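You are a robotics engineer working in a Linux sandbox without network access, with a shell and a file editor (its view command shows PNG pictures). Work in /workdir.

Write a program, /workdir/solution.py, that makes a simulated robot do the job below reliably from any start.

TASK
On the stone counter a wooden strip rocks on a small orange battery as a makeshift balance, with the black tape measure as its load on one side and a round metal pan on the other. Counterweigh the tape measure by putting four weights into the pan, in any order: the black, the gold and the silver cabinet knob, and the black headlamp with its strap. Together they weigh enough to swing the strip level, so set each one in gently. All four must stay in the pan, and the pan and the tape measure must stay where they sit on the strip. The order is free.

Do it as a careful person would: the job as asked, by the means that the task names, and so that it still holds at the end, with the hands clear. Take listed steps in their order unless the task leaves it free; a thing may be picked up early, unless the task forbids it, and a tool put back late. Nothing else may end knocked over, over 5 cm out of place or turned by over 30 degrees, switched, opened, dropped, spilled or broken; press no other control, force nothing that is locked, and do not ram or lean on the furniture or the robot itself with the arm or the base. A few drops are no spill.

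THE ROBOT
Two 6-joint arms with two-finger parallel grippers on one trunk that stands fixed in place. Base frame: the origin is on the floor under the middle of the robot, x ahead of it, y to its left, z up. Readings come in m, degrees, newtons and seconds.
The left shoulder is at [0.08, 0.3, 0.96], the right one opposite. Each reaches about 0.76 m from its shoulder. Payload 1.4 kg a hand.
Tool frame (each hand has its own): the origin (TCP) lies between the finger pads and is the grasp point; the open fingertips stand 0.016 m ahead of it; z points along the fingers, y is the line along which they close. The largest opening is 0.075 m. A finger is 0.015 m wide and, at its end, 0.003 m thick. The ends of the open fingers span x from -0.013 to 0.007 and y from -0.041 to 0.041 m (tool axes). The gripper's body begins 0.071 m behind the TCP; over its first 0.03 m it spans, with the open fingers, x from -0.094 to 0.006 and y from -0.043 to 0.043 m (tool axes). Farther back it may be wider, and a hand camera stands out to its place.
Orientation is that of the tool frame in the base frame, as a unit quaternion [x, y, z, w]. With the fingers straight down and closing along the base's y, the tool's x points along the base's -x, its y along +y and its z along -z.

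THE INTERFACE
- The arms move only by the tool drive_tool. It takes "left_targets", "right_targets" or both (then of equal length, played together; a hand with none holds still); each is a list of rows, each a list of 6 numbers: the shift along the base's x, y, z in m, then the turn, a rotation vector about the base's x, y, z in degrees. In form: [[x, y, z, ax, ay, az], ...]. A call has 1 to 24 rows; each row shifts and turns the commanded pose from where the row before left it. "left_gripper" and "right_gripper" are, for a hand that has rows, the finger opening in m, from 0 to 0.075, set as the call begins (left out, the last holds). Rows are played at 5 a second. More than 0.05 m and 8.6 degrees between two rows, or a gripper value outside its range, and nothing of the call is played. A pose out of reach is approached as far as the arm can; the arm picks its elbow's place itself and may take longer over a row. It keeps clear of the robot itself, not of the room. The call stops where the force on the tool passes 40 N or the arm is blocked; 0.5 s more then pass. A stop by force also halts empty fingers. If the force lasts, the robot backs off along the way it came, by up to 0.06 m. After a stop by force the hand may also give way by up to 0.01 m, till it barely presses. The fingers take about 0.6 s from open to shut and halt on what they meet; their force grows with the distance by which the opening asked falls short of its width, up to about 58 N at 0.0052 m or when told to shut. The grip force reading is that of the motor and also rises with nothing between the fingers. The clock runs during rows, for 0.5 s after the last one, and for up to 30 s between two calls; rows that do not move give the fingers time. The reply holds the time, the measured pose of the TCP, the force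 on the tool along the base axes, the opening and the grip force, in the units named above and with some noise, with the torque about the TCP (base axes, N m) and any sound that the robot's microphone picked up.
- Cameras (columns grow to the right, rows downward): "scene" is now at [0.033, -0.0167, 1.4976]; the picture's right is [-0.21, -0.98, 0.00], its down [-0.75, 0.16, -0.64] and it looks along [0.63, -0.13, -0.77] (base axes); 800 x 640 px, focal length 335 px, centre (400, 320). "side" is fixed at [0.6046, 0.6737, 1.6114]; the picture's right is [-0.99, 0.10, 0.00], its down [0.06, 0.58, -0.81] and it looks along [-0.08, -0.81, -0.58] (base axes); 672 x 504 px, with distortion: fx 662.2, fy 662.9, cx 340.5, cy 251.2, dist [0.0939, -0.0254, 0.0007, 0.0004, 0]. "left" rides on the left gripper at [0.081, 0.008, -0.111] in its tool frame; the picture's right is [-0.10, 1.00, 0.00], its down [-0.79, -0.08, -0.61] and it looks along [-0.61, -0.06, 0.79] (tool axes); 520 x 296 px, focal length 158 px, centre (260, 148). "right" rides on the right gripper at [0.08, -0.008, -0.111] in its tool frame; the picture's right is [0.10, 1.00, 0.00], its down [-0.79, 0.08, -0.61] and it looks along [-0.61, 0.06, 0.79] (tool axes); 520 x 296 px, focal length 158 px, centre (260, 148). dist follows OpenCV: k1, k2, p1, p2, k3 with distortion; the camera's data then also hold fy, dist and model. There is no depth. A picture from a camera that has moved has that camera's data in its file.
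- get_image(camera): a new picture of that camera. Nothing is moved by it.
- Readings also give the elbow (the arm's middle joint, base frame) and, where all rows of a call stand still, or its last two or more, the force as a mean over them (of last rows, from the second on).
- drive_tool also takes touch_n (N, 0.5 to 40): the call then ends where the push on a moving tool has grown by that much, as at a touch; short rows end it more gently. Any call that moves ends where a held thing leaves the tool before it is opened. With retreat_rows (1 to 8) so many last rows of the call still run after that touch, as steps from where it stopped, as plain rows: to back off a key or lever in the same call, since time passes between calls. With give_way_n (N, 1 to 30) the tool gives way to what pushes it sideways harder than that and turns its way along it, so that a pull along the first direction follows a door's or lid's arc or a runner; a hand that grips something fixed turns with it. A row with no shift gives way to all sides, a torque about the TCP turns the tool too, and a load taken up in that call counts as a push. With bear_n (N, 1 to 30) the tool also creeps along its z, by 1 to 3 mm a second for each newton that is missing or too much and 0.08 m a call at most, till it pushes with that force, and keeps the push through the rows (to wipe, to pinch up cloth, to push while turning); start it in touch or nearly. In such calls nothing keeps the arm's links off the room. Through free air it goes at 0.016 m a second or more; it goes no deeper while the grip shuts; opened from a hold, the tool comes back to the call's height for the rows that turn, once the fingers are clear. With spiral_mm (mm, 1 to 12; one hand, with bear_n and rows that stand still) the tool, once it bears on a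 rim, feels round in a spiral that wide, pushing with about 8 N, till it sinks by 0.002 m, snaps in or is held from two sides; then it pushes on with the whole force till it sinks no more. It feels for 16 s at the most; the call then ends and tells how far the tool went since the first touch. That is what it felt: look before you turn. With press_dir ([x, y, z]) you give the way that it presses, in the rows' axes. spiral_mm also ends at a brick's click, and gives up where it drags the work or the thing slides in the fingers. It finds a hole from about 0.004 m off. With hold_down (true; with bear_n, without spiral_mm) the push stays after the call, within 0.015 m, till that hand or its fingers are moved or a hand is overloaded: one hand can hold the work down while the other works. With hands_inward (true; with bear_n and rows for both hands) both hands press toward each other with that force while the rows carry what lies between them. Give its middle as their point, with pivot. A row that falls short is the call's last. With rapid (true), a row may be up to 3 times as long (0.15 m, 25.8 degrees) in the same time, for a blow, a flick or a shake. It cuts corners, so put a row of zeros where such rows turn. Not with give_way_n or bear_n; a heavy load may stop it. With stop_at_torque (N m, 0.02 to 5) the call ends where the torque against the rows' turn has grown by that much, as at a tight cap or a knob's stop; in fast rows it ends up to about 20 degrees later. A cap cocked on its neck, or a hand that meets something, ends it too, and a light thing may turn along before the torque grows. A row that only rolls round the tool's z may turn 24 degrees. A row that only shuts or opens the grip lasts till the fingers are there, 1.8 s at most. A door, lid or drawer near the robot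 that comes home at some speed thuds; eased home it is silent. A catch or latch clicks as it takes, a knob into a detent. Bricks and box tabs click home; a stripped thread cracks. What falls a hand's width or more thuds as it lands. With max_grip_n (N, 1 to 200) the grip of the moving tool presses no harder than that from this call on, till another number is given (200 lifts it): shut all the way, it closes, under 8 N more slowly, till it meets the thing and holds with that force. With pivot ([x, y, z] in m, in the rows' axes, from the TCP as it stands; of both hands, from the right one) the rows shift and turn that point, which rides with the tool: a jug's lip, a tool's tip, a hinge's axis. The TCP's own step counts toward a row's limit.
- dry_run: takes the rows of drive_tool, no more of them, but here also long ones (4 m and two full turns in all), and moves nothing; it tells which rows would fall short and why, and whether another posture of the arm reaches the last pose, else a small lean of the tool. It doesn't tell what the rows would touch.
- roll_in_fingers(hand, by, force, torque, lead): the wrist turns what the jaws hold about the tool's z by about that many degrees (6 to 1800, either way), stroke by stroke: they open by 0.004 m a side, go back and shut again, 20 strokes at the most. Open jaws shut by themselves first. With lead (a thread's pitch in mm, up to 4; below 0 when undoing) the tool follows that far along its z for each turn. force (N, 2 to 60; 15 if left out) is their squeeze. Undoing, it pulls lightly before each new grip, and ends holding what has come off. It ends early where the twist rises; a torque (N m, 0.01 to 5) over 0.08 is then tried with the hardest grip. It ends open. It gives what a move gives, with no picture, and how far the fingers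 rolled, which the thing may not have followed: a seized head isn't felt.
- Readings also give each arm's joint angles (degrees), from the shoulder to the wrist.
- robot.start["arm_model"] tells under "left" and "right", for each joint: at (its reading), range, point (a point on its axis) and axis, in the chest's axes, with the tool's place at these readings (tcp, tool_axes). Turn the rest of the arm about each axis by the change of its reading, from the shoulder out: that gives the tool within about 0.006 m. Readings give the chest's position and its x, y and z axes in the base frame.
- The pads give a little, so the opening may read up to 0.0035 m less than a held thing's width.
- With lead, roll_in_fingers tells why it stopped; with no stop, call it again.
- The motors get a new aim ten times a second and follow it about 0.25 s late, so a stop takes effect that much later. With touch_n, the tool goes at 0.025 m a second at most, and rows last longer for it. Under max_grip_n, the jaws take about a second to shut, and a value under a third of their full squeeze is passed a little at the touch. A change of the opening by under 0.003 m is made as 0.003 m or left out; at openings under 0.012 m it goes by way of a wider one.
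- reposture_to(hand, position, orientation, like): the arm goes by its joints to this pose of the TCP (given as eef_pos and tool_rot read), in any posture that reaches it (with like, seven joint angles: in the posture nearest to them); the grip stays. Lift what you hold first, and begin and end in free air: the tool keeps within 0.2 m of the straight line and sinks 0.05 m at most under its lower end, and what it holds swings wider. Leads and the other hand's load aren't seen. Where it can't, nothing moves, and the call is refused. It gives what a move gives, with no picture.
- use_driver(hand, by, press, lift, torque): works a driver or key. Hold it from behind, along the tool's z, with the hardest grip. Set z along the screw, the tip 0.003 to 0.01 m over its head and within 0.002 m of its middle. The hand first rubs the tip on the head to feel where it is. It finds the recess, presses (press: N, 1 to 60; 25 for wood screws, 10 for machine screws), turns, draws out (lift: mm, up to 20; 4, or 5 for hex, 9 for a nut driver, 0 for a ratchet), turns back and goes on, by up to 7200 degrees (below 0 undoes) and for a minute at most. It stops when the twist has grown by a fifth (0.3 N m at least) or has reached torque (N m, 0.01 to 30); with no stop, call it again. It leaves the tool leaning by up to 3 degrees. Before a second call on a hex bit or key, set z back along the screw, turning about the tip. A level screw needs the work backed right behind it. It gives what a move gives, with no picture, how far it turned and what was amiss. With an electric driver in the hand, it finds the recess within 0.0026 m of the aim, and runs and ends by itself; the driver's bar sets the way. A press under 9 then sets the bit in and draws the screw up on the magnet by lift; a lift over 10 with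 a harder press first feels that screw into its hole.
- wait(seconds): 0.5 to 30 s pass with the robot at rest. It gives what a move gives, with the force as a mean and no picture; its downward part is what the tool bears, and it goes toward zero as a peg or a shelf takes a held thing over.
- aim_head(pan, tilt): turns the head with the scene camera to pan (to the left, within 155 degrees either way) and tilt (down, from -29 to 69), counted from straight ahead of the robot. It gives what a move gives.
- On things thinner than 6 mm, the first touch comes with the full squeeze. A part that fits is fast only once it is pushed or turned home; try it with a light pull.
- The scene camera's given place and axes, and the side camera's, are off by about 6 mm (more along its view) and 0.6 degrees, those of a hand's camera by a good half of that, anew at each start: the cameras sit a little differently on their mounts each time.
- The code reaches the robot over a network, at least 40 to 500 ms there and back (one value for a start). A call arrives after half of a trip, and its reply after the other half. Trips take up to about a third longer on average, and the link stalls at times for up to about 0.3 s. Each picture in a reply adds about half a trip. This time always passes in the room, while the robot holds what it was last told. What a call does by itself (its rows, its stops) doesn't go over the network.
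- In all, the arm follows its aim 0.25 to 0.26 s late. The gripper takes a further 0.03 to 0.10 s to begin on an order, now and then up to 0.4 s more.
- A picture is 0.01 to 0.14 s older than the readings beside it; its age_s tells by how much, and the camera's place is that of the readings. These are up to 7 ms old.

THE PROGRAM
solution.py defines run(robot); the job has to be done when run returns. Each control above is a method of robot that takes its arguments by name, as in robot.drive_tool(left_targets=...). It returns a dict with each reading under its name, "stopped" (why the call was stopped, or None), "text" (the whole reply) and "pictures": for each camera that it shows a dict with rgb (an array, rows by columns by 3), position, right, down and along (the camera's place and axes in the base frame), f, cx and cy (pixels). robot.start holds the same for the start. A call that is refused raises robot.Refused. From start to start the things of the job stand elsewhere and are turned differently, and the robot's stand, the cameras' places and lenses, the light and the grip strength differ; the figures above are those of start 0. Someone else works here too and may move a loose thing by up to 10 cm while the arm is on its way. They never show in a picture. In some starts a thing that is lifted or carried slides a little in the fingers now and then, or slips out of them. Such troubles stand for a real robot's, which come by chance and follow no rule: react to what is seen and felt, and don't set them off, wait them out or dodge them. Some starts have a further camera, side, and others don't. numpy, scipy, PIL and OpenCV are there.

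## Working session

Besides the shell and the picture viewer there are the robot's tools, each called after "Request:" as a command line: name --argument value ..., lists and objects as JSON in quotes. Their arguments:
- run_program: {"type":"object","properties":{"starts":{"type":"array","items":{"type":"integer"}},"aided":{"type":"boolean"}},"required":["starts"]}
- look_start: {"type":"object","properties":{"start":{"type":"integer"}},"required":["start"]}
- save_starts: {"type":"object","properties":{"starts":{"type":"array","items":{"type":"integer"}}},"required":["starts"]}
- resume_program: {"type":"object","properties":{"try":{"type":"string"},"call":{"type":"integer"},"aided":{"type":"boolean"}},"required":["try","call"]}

Start 0 reads:
t: 0.0
left_eef_pos: [0.3967, 0.3001, 0.8854]
left_tool_rot: [0.001, 1.0, -0.004, -0.001]
left_ft_force: [-0.3, 0.1, -0.9]
left_moment: [-0.02, 0.0, -0.04]
left_gripper_width: 0.075
left_grip_force: 0.1
left_joint angles: [-0.3, 26.7, 0.0, 93.2, 60.2, 89.5, -0.3]
left_elbow: [0.1988, 0.3011, 1.196]
right_eef_pos: [0.398, -0.3015, 0.8845]
right_tool_rot: [-0.002, 1.0, 0.0, 0.003]
right_ft_force: [-0.7, -0.3, -0.6]
right_moment: [0.01, 0.03, 0.04]
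right_gripper_width: 0.075
right_grip_force: 0.1
right_joint angles: [-0.2, 26.8, 0.0, 93.2, 59.7, 90.0, -0.4]
right_elbow: [0.1991, -0.2999, 1.196]
chest position: [0.0001, 0.0, 0.9599]
chest axes: [[1.0, 0.0, 0.0], [0.0, 1.0, 0.0], [0.0, 0.0, 1.0]]
head pan, tilt: [-11.9, 50.0]
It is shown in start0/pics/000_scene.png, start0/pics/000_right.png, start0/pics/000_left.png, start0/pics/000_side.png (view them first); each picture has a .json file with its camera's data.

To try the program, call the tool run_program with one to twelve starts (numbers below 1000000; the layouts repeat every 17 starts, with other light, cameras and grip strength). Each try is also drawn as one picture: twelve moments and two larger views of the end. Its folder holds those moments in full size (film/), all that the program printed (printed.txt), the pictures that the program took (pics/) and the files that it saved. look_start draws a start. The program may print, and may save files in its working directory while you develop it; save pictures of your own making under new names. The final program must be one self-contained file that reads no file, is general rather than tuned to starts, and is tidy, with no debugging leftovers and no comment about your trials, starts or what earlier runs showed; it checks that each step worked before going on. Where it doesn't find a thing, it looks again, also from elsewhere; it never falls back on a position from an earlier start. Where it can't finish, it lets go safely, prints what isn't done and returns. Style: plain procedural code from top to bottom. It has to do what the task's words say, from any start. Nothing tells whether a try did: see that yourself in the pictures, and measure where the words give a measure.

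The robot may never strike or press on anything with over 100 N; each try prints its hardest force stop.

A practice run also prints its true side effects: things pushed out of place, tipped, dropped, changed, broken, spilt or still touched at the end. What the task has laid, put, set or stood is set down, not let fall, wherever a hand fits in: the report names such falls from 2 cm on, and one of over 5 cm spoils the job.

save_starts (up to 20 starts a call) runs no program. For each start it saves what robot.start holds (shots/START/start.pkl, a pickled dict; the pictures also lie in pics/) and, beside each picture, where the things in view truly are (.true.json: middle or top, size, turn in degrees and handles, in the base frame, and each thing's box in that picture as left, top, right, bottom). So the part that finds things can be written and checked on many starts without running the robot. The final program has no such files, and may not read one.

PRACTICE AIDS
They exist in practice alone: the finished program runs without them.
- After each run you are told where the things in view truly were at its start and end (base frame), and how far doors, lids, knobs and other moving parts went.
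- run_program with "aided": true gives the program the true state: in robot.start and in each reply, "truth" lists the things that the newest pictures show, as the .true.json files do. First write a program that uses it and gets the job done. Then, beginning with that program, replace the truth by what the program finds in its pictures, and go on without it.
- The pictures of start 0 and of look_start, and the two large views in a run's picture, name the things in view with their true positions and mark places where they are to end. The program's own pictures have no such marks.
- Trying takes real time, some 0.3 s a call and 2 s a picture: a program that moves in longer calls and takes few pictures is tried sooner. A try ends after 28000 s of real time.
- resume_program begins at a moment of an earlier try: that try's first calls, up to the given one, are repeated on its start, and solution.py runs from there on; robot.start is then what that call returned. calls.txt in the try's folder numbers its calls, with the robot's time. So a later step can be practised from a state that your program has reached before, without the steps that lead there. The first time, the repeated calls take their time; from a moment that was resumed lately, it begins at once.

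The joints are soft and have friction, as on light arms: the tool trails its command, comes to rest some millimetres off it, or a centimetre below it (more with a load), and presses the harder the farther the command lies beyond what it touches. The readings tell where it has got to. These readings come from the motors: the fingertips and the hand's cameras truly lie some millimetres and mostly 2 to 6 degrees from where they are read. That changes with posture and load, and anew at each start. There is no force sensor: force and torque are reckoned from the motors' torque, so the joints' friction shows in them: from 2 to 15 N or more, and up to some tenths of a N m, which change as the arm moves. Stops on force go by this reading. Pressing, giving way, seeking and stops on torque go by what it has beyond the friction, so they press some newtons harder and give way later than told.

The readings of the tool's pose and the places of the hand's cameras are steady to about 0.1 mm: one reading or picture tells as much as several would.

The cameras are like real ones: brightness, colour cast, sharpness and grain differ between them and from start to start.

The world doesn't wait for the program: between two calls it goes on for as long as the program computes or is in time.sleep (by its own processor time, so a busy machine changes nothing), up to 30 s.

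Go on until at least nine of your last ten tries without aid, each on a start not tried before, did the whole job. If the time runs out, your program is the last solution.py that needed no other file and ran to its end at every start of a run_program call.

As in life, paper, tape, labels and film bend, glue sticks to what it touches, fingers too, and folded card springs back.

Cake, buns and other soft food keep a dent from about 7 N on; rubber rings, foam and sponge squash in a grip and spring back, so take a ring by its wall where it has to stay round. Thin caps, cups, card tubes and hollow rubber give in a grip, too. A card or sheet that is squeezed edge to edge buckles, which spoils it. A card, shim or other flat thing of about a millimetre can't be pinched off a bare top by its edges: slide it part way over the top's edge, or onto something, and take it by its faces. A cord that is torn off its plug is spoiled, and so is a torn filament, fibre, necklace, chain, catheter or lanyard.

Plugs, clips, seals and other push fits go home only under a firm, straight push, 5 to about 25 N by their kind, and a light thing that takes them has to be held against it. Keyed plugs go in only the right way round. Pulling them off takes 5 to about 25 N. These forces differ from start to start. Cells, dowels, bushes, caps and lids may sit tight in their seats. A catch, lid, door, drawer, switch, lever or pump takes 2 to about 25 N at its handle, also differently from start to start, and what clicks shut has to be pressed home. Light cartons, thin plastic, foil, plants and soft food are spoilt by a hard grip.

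```bash
cd /workdir; ls -laR . | head -50; cat start0/pics/*.json; nproc; free -g; python3 -c "import cv2, scipy, numpy; print(cv2.__version__, scipy.__version__, numpy.__version__)"; pip list 2>/dev/null
```

```text
.:
total 16
drwxr-xr-x  4 agent agent 4096 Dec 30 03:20 .
drwxr-xr-x 22 root  root  4096 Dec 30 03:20 ..
drwxr-xr-x  2 agent agent 4096 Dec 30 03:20 pics
drwxr-xr-x  3 agent agent 4096 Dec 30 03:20 start0

./pics:
total 8
drwxr-xr-x 2 agent agent 4096 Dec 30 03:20 .
drwxr-xr-x 4 agent agent 4096 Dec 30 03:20 ..

./start0:
total 12
drwxr-xr-x 3 agent agent 4096 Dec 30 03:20 .
drwxr-xr-x 4 agent agent 4096 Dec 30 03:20 ..
drwxr-xr-x 2 agent agent 4096 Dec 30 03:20 pics

./start0/pics:
total 1684
drwxr-xr-x 2 agent agent   4096 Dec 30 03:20 .
drwxr-xr-x 3 agent agent   4096 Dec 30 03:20 ..
-rw-r--r-- 1 agent agent    200 Jan  1  1970 000_left.json
-rw-r--r-- 1 agent agent 208028 Jan  1  1970 000_left.png
-rw-r--r-- 1 agent agent    199 Jan  1  1970 000_right.json
-rw-r--r-- 1 agent agent 215808 Jan  1  1970 000_right.png
-rw-r--r-- 1 agent agent    198 Jan  1  1970 000_scene.json
-rw-r--r-- 1 agent agent 821422 Jan  1  1970 000_scene.png
-rw-r--r-- 1 agent agent    275 Jan  1  1970 000_side.json
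-rw-r--r-- 1 agent agent 449650 Jan  1  1970 000_side.png
{"position": [0.3158, 0.3097, 0.9975], "right": [0.0983, 0.9951, -0.0102], "down": [0.7872, -0.0715, 0.6124], "along": [0.6087, -0.0682, -0.7904], "f": 157.5, "cx": 260.0, "cy": 148.0, "age_s": 0.022}{"position": [0.3176, -0.3104, 0.9944], "right": [-0.1003, 0.995, -0.0029], "down": [0.7835, 0.0808, 0.6161], "along": [0.6132, 0.0596, -0.7877], "f": 157.5, "cx": 260.0, "cy": 148.0, "age_s": 0.021}{"position": [0.033, -0.0167, 1.4976], "right": [-0.2065, -0.9785, 0.0], "down": [-0.7498, 0.1582, -0.6425], "along": [0.6286, -0.1326, -0.7663], "f": 335.0, "cx": 400.0, "cy": 320.0, "age_s": 0.04}{"position": [0.6046, 0.6737, 1.6114], "right": [-0.9946, 0.1037, 0.0], "down": [0.0601, 0.5764, -0.815], "along": [-0.0845, -0.8106, -0.5795], "f": 662.2, "cx": 340.5, "cy": 251.2, "fy": 662.9, "dist": [0.0939, -0.0254, 0.0007, 0.0004, 0], "model": "radial", "age_s": 0.029}2
               total        used        free      shared  buff/cache   available
Mem:               3           0           3           0           0           3
Swap:              0           0           0
4.12.0 1.16.1 2.3.5
```

View /workdir/start0/pics/000_scene.png

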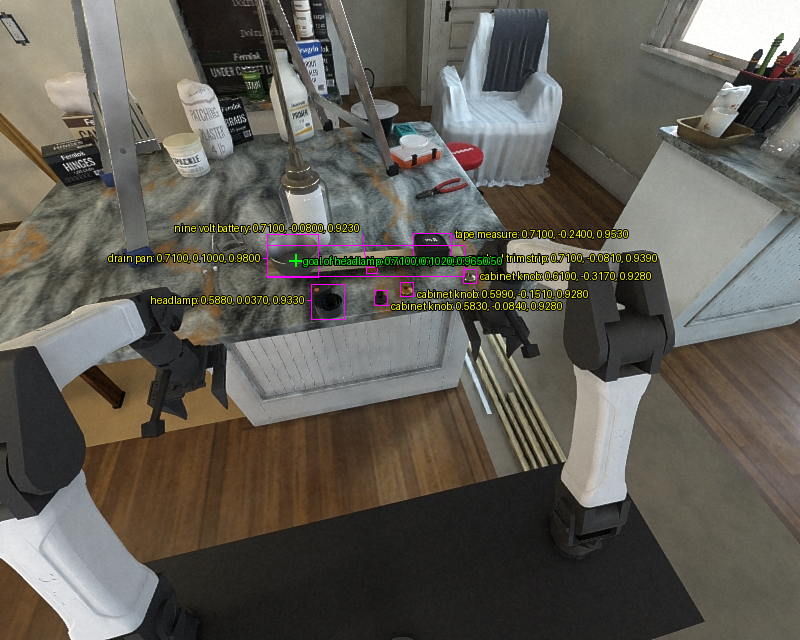

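View /workdir/start0/pics/000_right.png

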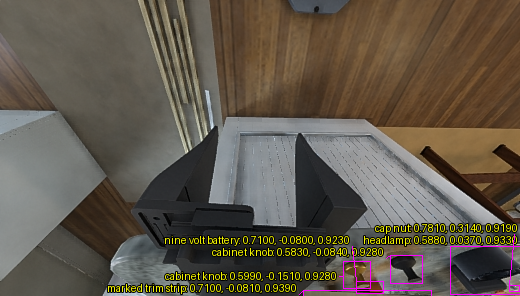

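View /workdir/start0/pics/000_left.png

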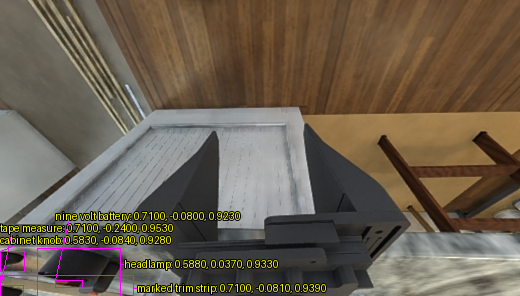

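View /workdir/start0/pics/000_side.png

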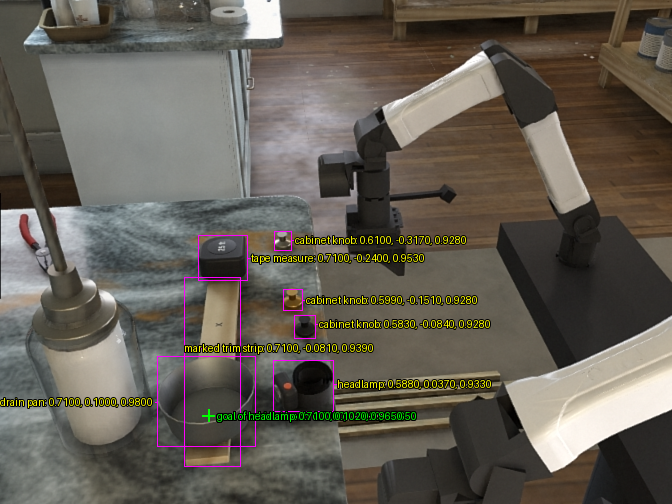

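Request:
save_starts --starts '[0,1,2,3,4,5,6,7,8,9,10,11,12,13,14,15,16]'

```text
shots/0: start.pkl, pics/000_scene.true.json, pics/000_right.true.json, pics/000_left.true.json, pics/000_side.true.json
shots/1: start.pkl, pics/000_scene.true.json, pics/000_right.true.json, pics/000_left.true.json, pics/000_side.true.json
shots/2: start.pkl, pics/000_scene.true.json, pics/000_right.true.json, pics/000_left.true.json, pics/000_side.true.json
shots/3: start.pkl, pics/000_scene.true.json, pics/000_right.true.json, pics/000_left.true.json, pics/000_side.true.json
shots/4: start.pkl, pics/000_scene.true.json, pics/000_right.true.json, pics/000_left.true.json, pics/000_side.true.json
shots/5: start.pkl, pics/000_scene.true.json, pics/000_right.true.json, pics/000_left.true.json, pics/000_side.true.json
shots/6: start.pkl, pics/000_scene.true.json, pics/000_right.true.json, pics/000_left.true.json, pics/000_side.true.json
shots/7: start.pkl, pics/000_scene.true.json, pics/000_right.true.json, pics/000_left.true.json, pics/000_side.true.json
shots/8: start.pkl, pics/000_scene.true.json, pics/000_right.true.json, pics/000_left.true.json, pics/000_side.true.json
shots/9: start.pkl, pics/000_scene.true.json, pics/000_right.true.json, pics/000_left.true.json, pics/000_side.true.json
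shots/10: start.pkl, pics/000_scene.true.json, pics/000_right.true.json, pics/000_left.true.json, pics/000_side.true.json
shots/11: start.pkl, pics/000_scene.true.json, pics/000_right.true.json, pics/000_left.true.json, pics/000_side.true.json
shots/12: start.pkl, pics/000_scene.true.json, pics/000_right.true.json, pics/000_left.true.json, pics/000_side.true.json
shots/13: start.pkl, pics/000_scene.true.json, pics/000_right.true.json, pics/000_left.true.json, pics/000_side.true.json
shots/14: start.pkl, pics/000_scene.true.json, pics/000_right.true.json, pics/000_left.true.json, pics/000_side.true.json
shots/15: start.pkl, pics/000_scene.true.json, pics/000_right.true.json, pics/000_left.true.json, pics/000_side.true.json
shots/16: start.pkl, pics/000_scene.true.json, pics/000_right.true.json, pics/000_left.true.json, pics/000_side.true.json
```

```bash
cd /workdir; ls -R shots/0; cat shots/0/pics/000_scene.true.json; echo; python3 -c "
import pickle
d=pickle.load(open('shots/0/start.pkl','rb'))
for k,v in d.items():
    if k=='pictures':
        for c,p in v.items(): print(c,{a:(b if a!='rgb' else b.shape) for a,b in p.items()})
    else: print(k,':',v)
"
```

```text
shots/0:
pics
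start.pkl

shots/0/pics:
000_left.json
000_left.png
000_left.true.json
000_right.json
000_right.png
000_right.true.json
000_scene.json
000_scene.png
000_scene.true.json
000_side.json
000_side.png
000_side.true.json
{"time_s": 0.0, "things": [{"name": "cabinet knob", "centre": [0.583, -0.084, 0.928], "size": [0.032, 0.032, 0.026], "yaw": 121.0, "tilt": 0, "foot_top_z": [0.915, 0.941], "box": [374, 290, 387, 305]}, {"name": "drain pan", "centre": [0.71, 0.1, 0.98], "size": [0.116, 0.11, 0.046], "yaw": -90.0, "tilt": 4, "foot_top_z": [0.954, 1.007], "box": [267, 234, 318, 277]}, {"name": "cabinet knob", "centre": [0.599, -0.151, 0.928], "size": [0.032, 0.032, 0.026], "yaw": -164.0, "tilt": 0, "foot_top_z": [0.915, 0.941], "box": [400, 282, 413, 296]}, {"name": "cabinet knob", "centre": [0.61, -0.317, 0.928], "size": [0.032, 0.032, 0.026], "yaw": -93.0, "tilt": 0, "foot_top_z": [0.915, 0.941], "box": [463, 269, 476, 283]}, {"name": "headlamp", "centre": [0.588, 0.037, 0.933], "size": [0.066, 0.083, 0.036], "yaw": 112.0, "tilt": 0, "foot_top_z": [0.915, 0.951], "box": [311, 284, 344, 319]}, {"name": "tape measure", "centre": [0.71, -0.24, 0.953], "size": [0.08, 0.076, 0.04], "yaw": -90.0, "tilt": 4, "foot_top_z": [0.931, 0.976], "box": [413, 233, 451, 262]}, {"name": "nine volt battery", "centre": [0.71, -0.08, 0.923], "size": [0.048, 0.026, 0.017], "yaw": 0.0, "tilt": 0, "foot_top_z": [0.915, 0.932], "box": [366, 267, 377, 273]}, {"name": "cap nut", "centre": [0.781, 0.314, 0.919], "size": [0.01, 0.01, 0.009], "yaw": -90.0, "tilt": 0, "foot_top_z": [0.915, 0.924]}, {"name": "marked trim strip", "centre": [0.71, -0.081, 0.939], "size": [0.5, 0.05, 0.012], "yaw": -90.0, "tilt": 4, "foot_top_z": [0.915, 0.963], "box": [267, 245, 464, 276]}]}
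stopped : None
text : t: 0.0
left_eef_pos: [0.3967, 0.3001, 0.8854]
left_tool_rot: [0.001, 1.0, -0.004, -0.001]
left_ft_force: [-0.3, 0.1, -0.9]
left_moment: [-0.02, 0.0, -0.04]
left_gripper_width: 0.075
left_grip_force: 0.1
left_joint angles: [-0.3, 26.7, 0.0, 93.2, 60.2, 89.5, -0.3]
left_elbow: [0.1988, 0.3011, 1.196]
right_eef_pos: [0.398, -0.3015, 0.8845]
right_tool_rot: [-0.002, 1.0, 0.0, 0.003]
right_ft_force: [-0.7, -0.3, -0.6]
right_moment: [0.01, 0.03, 0.04]
right_gripper_width: 0.075
right_grip_force: 0.1
right_joint angles: [-0.2, 26.8, 0.0, 93.2, 59.7, 90.0, -0.4]
right_elbow: [0.1991, -0.2999, 1.196]
chest position: [0.0001, 0.0, 0.9599]
chest axes: [[1.0, 0.0, 0.0], [0.0, 1.0, 0.0], [0.0, 0.0, 1.0]]
head pan, tilt: [-11.9, 50.0]
t : 0.0
left_eef_pos : [0.3967, 0.3001, 0.8854]
left_tool_rot : [0.001, 1.0, -0.004, -0.001]
left_ft_force : [-0.3, 0.1, -0.9]
left_moment : [-0.02, 0.0, -0.04]
left_gripper_width : 0.075
left_grip_force : 0.1
left_joint angles : [-0.3, 26.7, 0.0, 93.2, 60.2, 89.5, -0.3]
left_elbow : [0.1988, 0.3011, 1.196]
right_eef_pos : [0.398, -0.3015, 0.8845]
right_tool_rot : [-0.002, 1.0, 0.0, 0.003]
right_ft_force : [-0.7, -0.3, -0.6]
right_moment : [0.01, 0.03, 0.04]
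right_gripper_width : 0.075
right_grip_force : 0.1
right_joint angles : [-0.2, 26.8, 0.0, 93.2, 59.7, 90.0, -0.4]
right_elbow : [0.1991, -0.2999, 1.196]
chest position : [0.0001, 0.0, 0.9599]
chest axes : [[1.0, 0.0, 0.0], [0.0, 1.0, 0.0], [0.0, 0.0, 1.0]]
head pan, tilt : [-11.9, 50.0]
scene {'position': array([ 0.033 , -0.0167,  1.4976]), 'right': array([-0.2065, -0.9785,  0.    ]), 'down': array([-0.7498,  0.1582, -0.6425]), 'along': array([ 0.6286, -0.1326, -0.7663]), 'f': 335.0, 'cx': 400.0, 'cy': 320.0, 'age_s': 0.04, 'rgb': (640, 800, 3)}
right {'position': array([ 0.3176, -0.3104,  0.9944]), 'right': array([-0.1003,  0.995 , -0.0029]), 'down': array([0.7835, 0.0808, 0.6161]), 'along': array([ 0.6132,  0.0596, -0.7877]), 'f': 157.5, 'cx': 260.0, 'cy': 148.0, 'age_s': 0.021, 'rgb': (296, 520, 3)}
left {'position': array([0.3158, 0.3097, 0.9975]), 'right': array([ 0.0983,  0.9951, -0.0102]), 'down': array([ 0.7872, -0.0715,  0.6124]), 'along': array([ 0.6087, -0.0682, -0.7904]), 'f': 157.5, 'cx': 260.0, 'cy': 148.0, 'age_s': 0.022, 'rgb': (296, 520, 3)}
side {'position': array([0.6046, 0.6737, 1.6114]), 'right': array([-0.9946,  0.1037,  0.    ]), 'down': array([ 0.0601,  0.5764, -0.815 ]), 'along': array([-0.0845, -0.8106, -0.5795]), 'f': 662.2, 'cx': 340.5, 'cy': 251.2, 'fy': 662.9, 'dist': array([ 0.0939, -0.0254,  0.0007,  0.0004,  0.    ]), 'model': 'radial', 'age_s': 0.029, 'rgb': (504, 672, 3)}
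arm_model : {'left': {'at': [-0.26, 26.69, 0.0, 93.19, 60.21, 89.52, -0.32], 'range': [[-148.0, 173.0], [-88.0, 118.0], [0.0, 0.0], [2.0, 175.0], [-88.0, 88.0], [2.0, 178.0], [-118.0, 118.0]], 'point': [[0.06, 0.3, -0.0409], [0.08, 0.3001, 0.0], [0.08, 0.3001, 0.0], [0.1986, 0.3006, 0.2359], [0.4409, 0.3017, 0.1659], [0.4803, 0.3019, 0.0918], [0.4407, 0.3014, 0.0566]], 'axis': [[0.0, 0.0, -1.0], [-0.0045, 1.0, 0.0], [0.0, 0.0, 0.0], [-0.0045, 1.0, 0.0], [-0.0045, 1.0, 0.0], [1.0, 0.0045, -0.0014], [0.0013, 0.0084, 1.0]], 'slides': [False, False, False, False, False, False, False], 'tcp': [0.3966, 0.3003, -0.0744], 'tool_axes': [[-1.0, 0.0012, 0.0013], [0.0012, 1.0, -0.0084], [-0.0013, -0.0084, -1.0]]}, 'right': {'at': [-0.21, 26.78, 0.0, 93.23, 59.73, 90.03, -0.36], 'range': [[-148.0, 173.0], [-88.0, 118.0], [0.0, 0.0], [2.0, 175.0], [-88.0, 88.0], [2.0, 178.0], [-118.0, 118.0]], 'point': [[0.06, -0.3, -0.0409], [0.08, -0.3, 0.0], [0.08, -0.3, 0.0], [0.1989, -0.3005, 0.2357], [0.4411, -0.3014, 0.1651], [0.4809, -0.3016, 0.0913], [0.4416, -0.3014, 0.0558]], 'axis': [[0.0, 0.0, 1.0], [0.0037, 1.0, 0.0], [0.0, 0.0, 0.0], [0.0037, 1.0, 0.0], [0.0037, 1.0, 0.0], [-1.0, 0.0037, -0.0046], [0.0046, -0.0006, -1.0]], 'slides': [False, False, False, False, False, False, False], 'tcp': [0.3982, -0.3016, -0.0754], 'tool_axes': [[-1.0, -0.0027, -0.0046], [-0.0027, 1.0, -0.0006], [0.0046, -0.0006, -1.0]]}}
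```

```bash
cd /workdir; python3 -c "
import pickle,json
for s in range(17):
    d=pickle.load(open(f'shots/{s}/start.pkl','rb'))
    T={}
    L=[]
    for c in d['pictures']:
        for t in json.load(open(f'shots/{s}/pics/000_{c}.true.json'))['things']:
            k=(t['name'],tuple(t['centre']))
            if k not in T: T[k]=t
    p=d['pictures']['scene']
    print('==',s,list(d['pictures']),d['head pan, tilt'],p['position'],p['f'],d['left_eef_pos'],d['right_eef_pos'],d['chest position'])
    for k in sorted(T): t=T[k]; print('   ',t['name'],t['centre'],t['size'],t['yaw'],t['tilt'],t['foot_top_z'])
"
```

```text
== 0 ['scene', 'right', 'left', 'side'] [-11.9, 50.0] [ 0.033  -0.0167  1.4976] 335.0 [0.3967, 0.3001, 0.8854] [0.398, -0.3015, 0.8845] [0.0001, 0.0, 0.9599]
    cabinet knob [0.583, -0.084, 0.928] [0.032, 0.032, 0.026] 121.0 0 [0.915, 0.941]
    cabinet knob [0.599, -0.151, 0.928] [0.032, 0.032, 0.026] -164.0 0 [0.915, 0.941]
    cabinet knob [0.61, -0.317, 0.928] [0.032, 0.032, 0.026] -93.0 0 [0.915, 0.941]
    cap nut [0.781, 0.314, 0.919] [0.01, 0.01, 0.009] -90.0 0 [0.915, 0.924]
    drain pan [0.71, 0.1, 0.98] [0.116, 0.11, 0.046] -90.0 4 [0.954, 1.007]
    headlamp [0.588, 0.037, 0.933] [0.066, 0.083, 0.036] 112.0 0 [0.915, 0.951]
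    marked trim strip [0.71, -0.081, 0.939] [0.5, 0.05, 0.012] -90.0 4 [0.915, 0.963]
    nine volt battery [0.71, -0.08, 0.923] [0.048, 0.026, 0.017] 0.0 0 [0.915, 0.932]
    tape measure [0.71, -0.24, 0.953] [0.08, 0.076, 0.04] -90.0 4 [0.931, 0.976]
== 1 ['scene', 'right', 'left', 'side'] [-9.0, 35.4] [ 0.0455 -0.0145  1.5199] 355.6 [0.3937, 0.2984, 0.8919] [0.3971, -0.301, 0.8848] [0.0, -0.0, 0.9599]
    cabinet knob [0.529, -0.237, 0.928] [0.032, 0.032, 0.026] -32.0 0 [0.915, 0.941]
    cabinet knob [0.551, -0.161, 0.928] [0.032, 0.032, 0.026] 13.0 0 [0.915, 0.941]
    cabinet knob [0.554, -0.011, 0.928] [0.032, 0.032, 0.026] -96.0 0 [0.915, 0.941]
    drain pan [0.66, 0.15, 0.98] [0.116, 0.11, 0.046] -90.0 4 [0.954, 1.007]
    headlamp [0.557, 0.06, 0.933] [0.066, 0.083, 0.036] -90.0 0 [0.915, 0.951]
    lamp bracket [0.801, 0.326, 0.935] [0.1, 0.1, 0.04] -70.0 0 [0.915, 0.955]
    marked trim strip [0.66, -0.031, 0.939] [0.5, 0.05, 0.012] -90.0 4 [0.915, 0.963]
    nine volt battery [0.66, -0.03, 0.923] [0.048, 0.026, 0.017] 0.0 0 [0.915, 0.932]
    tape measure [0.66, -0.19, 0.953] [0.08, 0.076, 0.04] -90.0 4 [0.931, 0.976]
== 2 ['scene', 'right', 'left', 'side'] [-6.1, 50.4] [ 0.0339 -0.0086  1.4971] 375.1 [0.3997, 0.2972, 0.8871] [0.3987, -0.303, 0.8845] [-0.0, -0.0001, 0.96]
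    cabinet knob [0.541, 0.031, 0.928] [0.032, 0.032, 0.026] 28.0 0 [0.915, 0.941]
    cabinet knob [0.557, -0.032, 0.928] [0.032, 0.032, 0.026] 137.0 0 [0.915, 0.941]
    cabinet knob [0.582, -0.136, 0.928] [0.032, 0.032, 0.026] -177.0 0 [0.915, 0.941]
    cap nut [0.722, 0.437, 0.919] [0.01, 0.01, 0.009] -90.0 0 [0.915, 0.924]
    cap nut [0.731, 0.414, 0.919] [0.01, 0.01, 0.009] -90.0 0 [0.915, 0.924]
    drain pan [0.66, 0.2, 0.98] [0.116, 0.11, 0.046] -90.0 4 [0.954, 1.007]
    headlamp [0.554, 0.128, 0.933] [0.066, 0.083, 0.036] 3.0 0 [0.915, 0.951]
    lamp bracket [0.801, 0.376, 0.935] [0.1, 0.1, 0.04] -70.0 0 [0.915, 0.955]
    marked trim strip [0.66, 0.019, 0.939] [0.5, 0.05, 0.012] -90.0 4 [0.915, 0.963]
    nine volt battery [0.66, 0.02, 0.923] [0.048, 0.026, 0.017] 0.0 0 [0.915, 0.932]
    tape measure [0.66, -0.14, 0.953] [0.08, 0.076, 0.04] -90.0 4 [0.931, 0.976]
== 3 ['scene', 'right', 'left', 'side'] [10.5, 45.5] [0.0376 0.0155 1.5041] 353.8 [0.3979, 0.2989, 0.8858] [0.3035, -0.3, 0.8848] [-0.0001, -0.0, 0.9598]
    cabinet knob [0.48, -0.076, 0.928] [0.032, 0.032, 0.026] -66.0 0 [0.915, 0.941]
    cabinet knob [0.506, -0.186, 0.928] [0.032, 0.032, 0.026] 134.0 0 [0.915, 0.941]
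    cabinet knob [0.551, -0.11, 0.928] [0.032, 0.032, 0.026] 71.0 0 [0.915, 0.941]
    cap nut [0.672, 0.387, 0.919] [0.01, 0.01, 0.009] -90.0 0 [0.915, 0.924]
    cap nut [0.681, 0.364, 0.919] [0.01, 0.01, 0.009] -90.0 0 [0.915, 0.924]
    drain pan [0.61, 0.15, 0.98] [0.116, 0.11, 0.046] -90.0 4 [0.954, 1.007]
    headlamp [0.513, 0.033, 0.933] [0.066, 0.083, 0.036] -179.0 0 [0.915, 0.951]
    lamp bracket [0.751, 0.326, 0.935] [0.1, 0.1, 0.04] -70.0 0 [0.915, 0.955]
    marked trim strip [0.61, -0.031, 0.939] [0.5, 0.05, 0.012] -90.0 4 [0.915, 0.963]
    nine volt battery [0.61, -0.03, 0.923] [0.048, 0.026, 0.017] 0.0 0 [0.915, 0.932]
    tape measure [0.61, -0.19, 0.953] [0.08, 0.076, 0.04] -90.0 4 [0.931, 0.976]
== 4 ['scene', 'right', 'left', 'side'] [-6.3, 44.5] [ 0.0394 -0.0094  1.5057] 363.4 [0.3941, 0.3003, 0.8916] [0.3068, -0.302, 0.8843] [-0.0, -0.0002, 0.9601]
    cabinet knob [0.519, -0.146, 0.928] [0.032, 0.032, 0.026] -37.0 0 [0.915, 0.941]
    cabinet knob [0.531, -0.039, 0.928] [0.032, 0.032, 0.026] 35.0 0 [0.915, 0.941]
    cabinet knob [0.541, -0.215, 0.928] [0.032, 0.032, 0.026] -93.0 0 [0.915, 0.941]
    drain pan [0.61, 0.15, 0.98] [0.116, 0.11, 0.046] -90.0 4 [0.954, 1.007]
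    headlamp [0.507, 0.06, 0.933] [0.066, 0.083, 0.036] -90.0 0 [0.915, 0.951]
    lamp bracket [0.751, 0.326, 0.935] [0.1, 0.1, 0.04] -70.0 0 [0.915, 0.955]
    marked trim strip [0.61, -0.031, 0.939] [0.5, 0.05, 0.012] -90.0 4 [0.915, 0.963]
    nine volt battery [0.61, -0.03, 0.923] [0.048, 0.026, 0.017] 0.0 0 [0.915, 0.932]
    tape measure [0.61, -0.19, 0.953] [0.08, 0.076, 0.04] -90.0 4 [0.931, 0.976]
== 5 ['scene', 'right', 'left', 'side'] [-2.2, 53.4] [ 0.0312 -0.003   1.4929] 311.6 [0.3973, 0.2993, 0.8859] [0.3986, -0.3007, 0.8848] [-0.0001, 0.0, 0.9602]
    cabinet knob [0.542, -0.134, 0.928] [0.032, 0.032, 0.026] -33.0 0 [0.915, 0.941]
    cabinet knob [0.568, -0.265, 0.928] [0.032, 0.032, 0.026] 146.0 0 [0.915, 0.941]
    cabinet knob [0.583, -0.075, 0.928] [0.032, 0.032, 0.026] 63.0 0 [0.915, 0.941]
    cap nut [0.722, 0.387, 0.919] [0.01, 0.01, 0.009] -90.0 0 [0.915, 0.924]
    cap nut [0.731, 0.364, 0.919] [0.01, 0.01, 0.009] -90.0 0 [0.915, 0.924]
    drain pan [0.66, 0.15, 0.98] [0.116, 0.11, 0.046] -90.0 4 [0.954, 1.007]
    headlamp [0.54, 0.086, 0.933] [0.066, 0.083, 0.036] -80.0 0 [0.915, 0.951]
    lamp bracket [0.801, 0.326, 0.935] [0.1, 0.1, 0.04] -70.0 0 [0.915, 0.955]
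    marked trim strip [0.66, -0.031, 0.939] [0.5, 0.05, 0.012] -90.0 4 [0.915, 0.963]
    nine volt battery [0.66, -0.03, 0.923] [0.048, 0.026, 0.017] 0.0 0 [0.915, 0.932]
    tape measure [0.66, -0.19, 0.953] [0.08, 0.076, 0.04] -90.0 4 [0.931, 0.976]
== 6 ['scene', 'right', 'left', 'side'] [-0.9, 32.1] [ 4.8500e-02 -1.5000e-03  1.5254e+00] 305.2 [0.3972, 0.3016, 0.885] [0.3959, -0.303, 0.8842] [0.0, -0.0001, 0.96]
    cabinet knob [0.525, -0.059, 0.928] [0.032, 0.032, 0.026] -77.0 0 [0.915, 0.941]
    cabinet knob [0.565, -0.274, 0.928] [0.032, 0.032, 0.026] 168.0 0 [0.915, 0.941]
    cabinet knob [0.586, -0.08, 0.928] [0.032, 0.032, 0.026] 121.0 0 [0.915, 0.941]
    cap nut [0.722, 0.387, 0.919] [0.01, 0.01, 0.009] -90.0 0 [0.915, 0.924]
    cap nut [0.731, 0.364, 0.919] [0.01, 0.01, 0.009] -90.0 0 [0.915, 0.924]
    drain pan [0.66, 0.15, 0.98] [0.116, 0.11, 0.046] -90.0 4 [0.954, 1.007]
    headlamp [0.586, 0.03, 0.933] [0.066, 0.083, 0.036] 5.0 0 [0.915, 0.951]
    lamp bracket [0.801, 0.326, 0.935] [0.1, 0.1, 0.04] -70.0 0 [0.915, 0.955]
    marked trim strip [0.66, -0.031, 0.939] [0.5, 0.05, 0.012] -90.0 4 [0.915, 0.963]
    nine volt battery [0.66, -0.03, 0.923] [0.048, 0.026, 0.017] 0.0 0 [0.915, 0.932]
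    tape measure [0.66, -0.19, 0.953] [0.08, 0.076, 0.04] -90.0 4 [0.931, 0.976]
== 7 ['scene', 'right', 'left', 'side'] [3.3, 50.9] [0.0338 0.0046 1.4964] 314.6 [0.3974, 0.3027, 0.8852] [0.3982, -0.2995, 0.8843] [0.0001, 0.0, 0.9602]
    cabinet knob [0.514, -0.123, 0.928] [0.032, 0.032, 0.026] 76.0 0 [0.915, 0.941]
    cabinet knob [0.55, -0.18, 0.928] [0.032, 0.032, 0.026] 78.0 0 [0.915, 0.941]
    cabinet knob [0.556, -0.008, 0.928] [0.032, 0.032, 0.026] -167.0 0 [0.915, 0.941]
    cap nut [0.722, 0.387, 0.919] [0.01, 0.01, 0.009] -90.0 0 [0.915, 0.924]
    cap nut [0.731, 0.364, 0.919] [0.01, 0.01, 0.009] -90.0 0 [0.915, 0.924]
    drain pan [0.66, 0.15, 0.98] [0.116, 0.11, 0.046] -90.0 4 [0.954, 1.007]
    headlamp [0.557, 0.06, 0.933] [0.066, 0.083, 0.036] -90.0 0 [0.915, 0.951]
    lamp bracket [0.801, 0.326, 0.935] [0.1, 0.1, 0.04] -70.0 0 [0.915, 0.955]
    marked trim strip [0.66, -0.031, 0.939] [0.5, 0.05, 0.012] -90.0 4 [0.915, 0.963]
    nine volt battery [0.66, -0.03, 0.923] [0.048, 0.026, 0.017] 0.0 0 [0.915, 0.932]
    tape measure [0.66, -0.19, 0.953] [0.08, 0.076, 0.04] -90.0 4 [0.931, 0.976]
== 8 ['scene', 'right', 'left', 'side'] [-12.9, 34.1] [ 0.045  -0.0209  1.522 ] 340.2 [0.3981, 0.3, 0.8858] [0.3976, -0.2991, 0.8841] [-0.0, 0.0, 0.96]
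    cabinet knob [0.549, -0.165, 0.928] [0.032, 0.032, 0.026] 17.0 0 [0.915, 0.941]
    cabinet knob [0.567, -0.305, 0.928] [0.032, 0.032, 0.026] -41.0 0 [0.915, 0.941]
    cabinet knob [0.57, -0.031, 0.928] [0.032, 0.032, 0.026] 83.0 0 [0.915, 0.941]
    cap nut [0.722, 0.387, 0.919] [0.01, 0.01, 0.009] -90.0 0 [0.915, 0.924]
    cap nut [0.731, 0.364, 0.919] [0.01, 0.01, 0.009] -90.0 0 [0.915, 0.924]
    drain pan [0.66, 0.15, 0.98] [0.116, 0.11, 0.046] -90.0 4 [0.954, 1.007]
    headlamp [0.575, 0.04, 0.933] [0.066, 0.083, 0.036] 82.0 0 [0.915, 0.951]
    lamp bracket [0.801, 0.326, 0.935] [0.1, 0.1, 0.04] -70.0 0 [0.915, 0.955]
    marked trim strip [0.66, -0.031, 0.939] [0.5, 0.05, 0.012] -90.0 4 [0.915, 0.963]
    nine volt battery [0.66, -0.03, 0.923] [0.048, 0.026, 0.017] 0.0 0 [0.915, 0.932]
    tape measure [0.66, -0.19, 0.953] [0.08, 0.076, 0.04] -90.0 4 [0.931, 0.976]
== 9 ['scene', 'right', 'left', 'side'] [-2.7, 49.2] [ 0.0354 -0.0038  1.4987] 408.1 [0.3972, 0.3028, 0.8869] [0.3975, -0.3007, 0.8853] [-0.0, 0.0, 0.9598]
    cabinet knob [0.554, -0.356, 0.928] [0.032, 0.032, 0.026] -120.0 0 [0.915, 0.941]
    cabinet knob [0.572, -0.11, 0.928] [0.032, 0.032, 0.026] 164.0 0 [0.915, 0.941]
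    cabinet knob [0.574, -0.18, 0.928] [0.032, 0.032, 0.026] 60.0 0 [0.915, 0.941]
    drain pan [0.66, 0.1, 0.98] [0.116, 0.11, 0.046] -90.0 4 [0.954, 1.007]
    headlamp [0.574, -0.015, 0.933] [0.066, 0.083, 0.036] -15.0 0 [0.915, 0.951]
    lamp bracket [0.801, 0.276, 0.935] [0.1, 0.1, 0.04] -70.0 0 [0.915, 0.955]
    marked trim strip [0.66, -0.081, 0.939] [0.5, 0.05, 0.012] -90.0 4 [0.915, 0.963]
    nine volt battery [0.66, -0.08, 0.923] [0.048, 0.026, 0.017] 0.0 0 [0.915, 0.932]
    tape measure [0.66, -0.24, 0.953] [0.08, 0.076, 0.04] -90.0 4 [0.931, 0.976]
== 10 ['scene', 'right', 'left', 'side'] [9.9, 35.2] [0.0454 0.016  1.5202] 388.7 [0.3988, 0.2997, 0.8857] [0.3976, -0.2995, 0.8848] [-0.0002, 0.0001, 0.96]
    cabinet knob [0.521, 0.011, 0.928] [0.032, 0.032, 0.026] -30.0 0 [0.915, 0.941]
    cabinet knob [0.537, -0.084, 0.928] [0.032, 0.032, 0.026] 6.0 0 [0.915, 0.941]
    cabinet knob [0.591, -0.193, 0.928] [0.032, 0.032, 0.026] 156.0 0 [0.915, 0.941]
    drain pan [0.66, 0.2, 0.98] [0.116, 0.11, 0.046] -90.0 4 [0.954, 1.007]
    headlamp [0.534, 0.128, 0.933] [0.066, 0.083, 0.036] 17.0 0 [0.915, 0.951]
    lamp bracket [0.801, 0.376, 0.935] [0.1, 0.1, 0.04] -70.0 0 [0.915, 0.955]
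    marked trim strip [0.66, 0.019, 0.939] [0.5, 0.05, 0.012] -90.0 4 [0.915, 0.963]
    nine volt battery [0.66, 0.02, 0.923] [0.048, 0.026, 0.017] 0.0 0 [0.915, 0.932]
    tape measure [0.66, -0.14, 0.953] [0.08, 0.076, 0.04] -90.0 4 [0.931, 0.976]
== 11 ['scene', 'right', 'left', 'side'] [-0.6, 50.0] [ 3.4700e-02 -8.0000e-04  1.4976e+00] 377.6 [0.3976, 0.3012, 0.8858] [0.3959, -0.3012, 0.8848] [0.0001, -0.0002, 0.9601]
    cabinet knob [0.581, -0.174, 0.928] [0.032, 0.032, 0.026] -142.0 0 [0.915, 0.941]
    cabinet knob [0.585, -0.354, 0.928] [0.032, 0.032, 0.026] -104.0 0 [0.915, 0.941]
    cabinet knob [0.59, -0.097, 0.928] [0.032, 0.032, 0.026] 176.0 0 [0.915, 0.941]
    drain pan [0.66, 0.1, 0.98] [0.116, 0.11, 0.046] -90.0 4 [0.954, 1.007]
    headlamp [0.538, 0.031, 0.933] [0.066, 0.083, 0.036] -37.0 0 [0.915, 0.951]
    lamp bracket [0.801, 0.276, 0.935] [0.1, 0.1, 0.04] -70.0 0 [0.915, 0.955]
    marked trim strip [0.66, -0.081, 0.939] [0.5, 0.05, 0.012] -90.0 4 [0.915, 0.963]
    nine volt battery [0.66, -0.08, 0.923] [0.048, 0.026, 0.017] 0.0 0 [0.915, 0.932]
    tape measure [0.66, -0.24, 0.953] [0.08, 0.076, 0.04] -90.0 4 [0.931, 0.976]
== 12 ['scene', 'right', 'left', 'side'] [0.3, 42.5] [4.1600e-02 6.0000e-04 1.5087e+00] 314.2 [0.3937, 0.2993, 0.8889] [0.3978, -0.3001, 0.8855] [0.0002, 0.0002, 0.9602]
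    cabinet knob [0.599, -0.309, 0.928] [0.032, 0.032, 0.026] 13.0 0 [0.915, 0.941]
    cabinet knob [0.634, -0.189, 0.928] [0.032, 0.032, 0.026] 74.0 0 [0.915, 0.941]
    cabinet knob [0.634, -0.125, 0.928] [0.032, 0.032, 0.026] 15.0 0 [0.915, 0.941]
    cap nut [0.772, 0.337, 0.919] [0.01, 0.01, 0.009] -90.0 0 [0.915, 0.924]
    cap nut [0.781, 0.314, 0.919] [0.01, 0.01, 0.009] -90.0 0 [0.915, 0.924]
    drain pan [0.71, 0.1, 0.98] [0.116, 0.11, 0.046] -90.0 4 [0.954, 1.007]
    headlamp [0.618, 0.002, 0.933] [0.066, 0.083, 0.036] -83.0 0 [0.915, 0.951]
    marked trim strip [0.71, -0.081, 0.939] [0.5, 0.05, 0.012] -90.0 4 [0.915, 0.963]
    nine volt battery [0.71, -0.08, 0.923] [0.048, 0.026, 0.017] 0.0 0 [0.915, 0.932]
    tape measure [0.71, -0.24, 0.953] [0.08, 0.076, 0.04] -90.0 4 [0.931, 0.976]
== 13 ['scene', 'right', 'left', 'side'] [-6.9, 49.9] [ 0.0343 -0.0097  1.4977] 381.7 [0.3978, 0.3001, 0.8859] [0.3943, -0.2998, 0.8855] [0.0001, -0.0, 0.96]
    cabinet knob [0.525, -0.191, 0.928] [0.032, 0.032, 0.026] 63.0 0 [0.915, 0.941]
    cabinet knob [0.592, -0.28, 0.928] [0.032, 0.032, 0.026] -114.0 0 [0.915, 0.941]
    cabinet knob [0.598, -0.085, 0.928] [0.032, 0.032, 0.026] -149.0 0 [0.915, 0.941]
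    cap nut [0.722, 0.337, 0.919] [0.01, 0.01, 0.009] -90.0 0 [0.915, 0.924]
    cap nut [0.731, 0.314, 0.919] [0.01, 0.01, 0.009] -90.0 0 [0.915, 0.924]
    drain pan [0.66, 0.1, 0.98] [0.116, 0.11, 0.046] -90.0 4 [0.954, 1.007]
    headlamp [0.542, -0.003, 0.933] [0.066, 0.083, 0.036] -92.0 0 [0.915, 0.951]
    lamp bracket [0.801, 0.276, 0.935] [0.1, 0.1, 0.04] -70.0 0 [0.915, 0.955]
    marked trim strip [0.66, -0.081, 0.939] [0.5, 0.05, 0.012] -90.0 4 [0.915, 0.963]
    nine volt battery [0.66, -0.08, 0.923] [0.048, 0.026, 0.017] 0.0 0 [0.915, 0.932]
    tape measure [0.66, -0.24, 0.953] [0.08, 0.076, 0.04] -90.0 4 [0.931, 0.976]
== 14 ['scene', 'right', 'left', 'side'] [-0.2, 44.7] [ 3.9800e-02 -2.0000e-04  1.5054e+00] 342.3 [0.3936, 0.2994, 0.8878] [0.3058, -0.3026, 0.8843] [0.0001, 0.0, 0.96]
    cabinet knob [0.5, -0.036, 0.928] [0.032, 0.032, 0.026] -52.0 0 [0.915, 0.941]
    cabinet knob [0.547, -0.182, 0.928] [0.032, 0.032, 0.026] 64.0 0 [0.915, 0.941]
    cabinet knob [0.552, -0.103, 0.928] [0.032, 0.032, 0.026] 103.0 0 [0.915, 0.941]
    cap nut [0.672, 0.387, 0.919] [0.01, 0.01, 0.009] -90.0 0 [0.915, 0.924]
    drain pan [0.61, 0.15, 0.98] [0.116, 0.11, 0.046] -90.0 4 [0.954, 1.007]
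    headlamp [0.501, 0.092, 0.933] [0.066, 0.083, 0.036] 6.0 0 [0.915, 0.951]
    lamp bracket [0.751, 0.326, 0.935] [0.1, 0.1, 0.04] -70.0 0 [0.915, 0.955]
    marked trim strip [0.61, -0.031, 0.939] [0.5, 0.05, 0.012] -90.0 4 [0.915, 0.963]
    nine volt battery [0.61, -0.03, 0.923] [0.048, 0.026, 0.017] 0.0 0 [0.915, 0.932]
    tape measure [0.61, -0.19, 0.953] [0.08, 0.076, 0.04] -90.0 4 [0.931, 0.976]
== 15 ['scene', 'right', 'left', 'side'] [-7.3, 41.7] [ 0.0415 -0.0112  1.51  ] 386.5 [0.3933, 0.2993, 0.8918] [0.397, -0.2994, 0.8845] [0.0, 0.0001, 0.9599]
    cabinet knob [0.529, -0.145, 0.928] [0.032, 0.032, 0.026] -116.0 0 [0.915, 0.941]
    cabinet knob [0.572, -0.07, 0.928] [0.032, 0.032, 0.026] 55.0 0 [0.915, 0.941]
    cabinet knob [0.593, -0.204, 0.928] [0.032, 0.032, 0.026] -7.0 0 [0.915, 0.941]
    cap nut [0.722, 0.387, 0.919] [0.01, 0.01, 0.009] -90.0 0 [0.915, 0.924]
    cap nut [0.731, 0.364, 0.919] [0.01, 0.01, 0.009] -90.0 0 [0.915, 0.924]
    drain pan [0.66, 0.15, 0.98] [0.116, 0.11, 0.046] -90.0 4 [0.954, 1.007]
    headlamp [0.561, 0.008, 0.933] [0.066, 0.083, 0.036] -94.0 0 [0.915, 0.951]
    lamp bracket [0.801, 0.326, 0.935] [0.1, 0.1, 0.04] -70.0 0 [0.915, 0.955]
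    marked trim strip [0.66, -0.031, 0.939] [0.5, 0.05, 0.012] -90.0 4 [0.915, 0.963]
    nine volt battery [0.66, -0.03, 0.923] [0.048, 0.026, 0.017] 0.0 0 [0.915, 0.932]
    tape measure [0.66, -0.19, 0.953] [0.08, 0.076, 0.04] -90.0 4 [0.931, 0.976]
== 16 ['scene', 'right', 'left', 'side'] [-6.0, 39.6] [ 0.0433 -0.0094  1.5131] 304.9 [0.3971, 0.2999, 0.8848] [0.394, -0.2974, 0.8841] [-0.0003, -0.0001, 0.9601]
    cabinet knob [0.582, -0.212, 0.928] [0.032, 0.032, 0.026] 31.0 0 [0.915, 0.941]
    cabinet knob [0.625, -0.324, 0.928] [0.032, 0.032, 0.026] 44.0 0 [0.915, 0.941]
    cabinet knob [0.647, -0.146, 0.928] [0.032, 0.032, 0.026] 83.0 0 [0.915, 0.941]
    cap nut [0.772, 0.337, 0.919] [0.01, 0.01, 0.009] -90.0 0 [0.915, 0.924]
    cap nut [0.781, 0.314, 0.919] [0.01, 0.01, 0.009] -90.0 0 [0.915, 0.924]
    drain pan [0.71, 0.1, 0.98] [0.116, 0.11, 0.046] -90.0 4 [0.954, 1.007]
    headlamp [0.612, -0.058, 0.933] [0.066, 0.083, 0.036] -6.0 0 [0.915, 0.951]
    marked trim strip [0.71, -0.081, 0.939] [0.5, 0.05, 0.012] -90.0 4 [0.915, 0.963]
    nine volt battery [0.71, -0.08, 0.923] [0.048, 0.026, 0.017] 0.0 0 [0.915, 0.932]
    tape measure [0.71, -0.24, 0.953] [0.08, 0.076, 0.04] -90.0 4 [0.931, 0.976]
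```

```bash
cd /workdir; mkdir -p v; python3 -c "
import pickle,json,cv2,numpy as np
ims=[]
for s in range(17):
    d=pickle.load(open(f'shots/{s}/start.pkl','rb'))
    im=d['pictures']['scene']['rgb'][:,:,::-1]
    c=cv2.resize(im[190:350,240:560],None,fx=2,fy=2,interpolation=cv2.INTER_CUBIC).copy()
    cv2.putText(c,str(s),(5,20),0,0.7,(0,255,255),2)
    ims.append(c)
ims.append(ims[0]*0)
cv2.imwrite('v/a.png',np.vstack([np.hstack(ims[i:i+3]) for i in range(0,9,3)]))
cv2.imwrite('v/b.png',np.vstack([np.hstack(ims[i:i+3]) for i in range(9,18,3)]))
"
```

```text
(no output)
```

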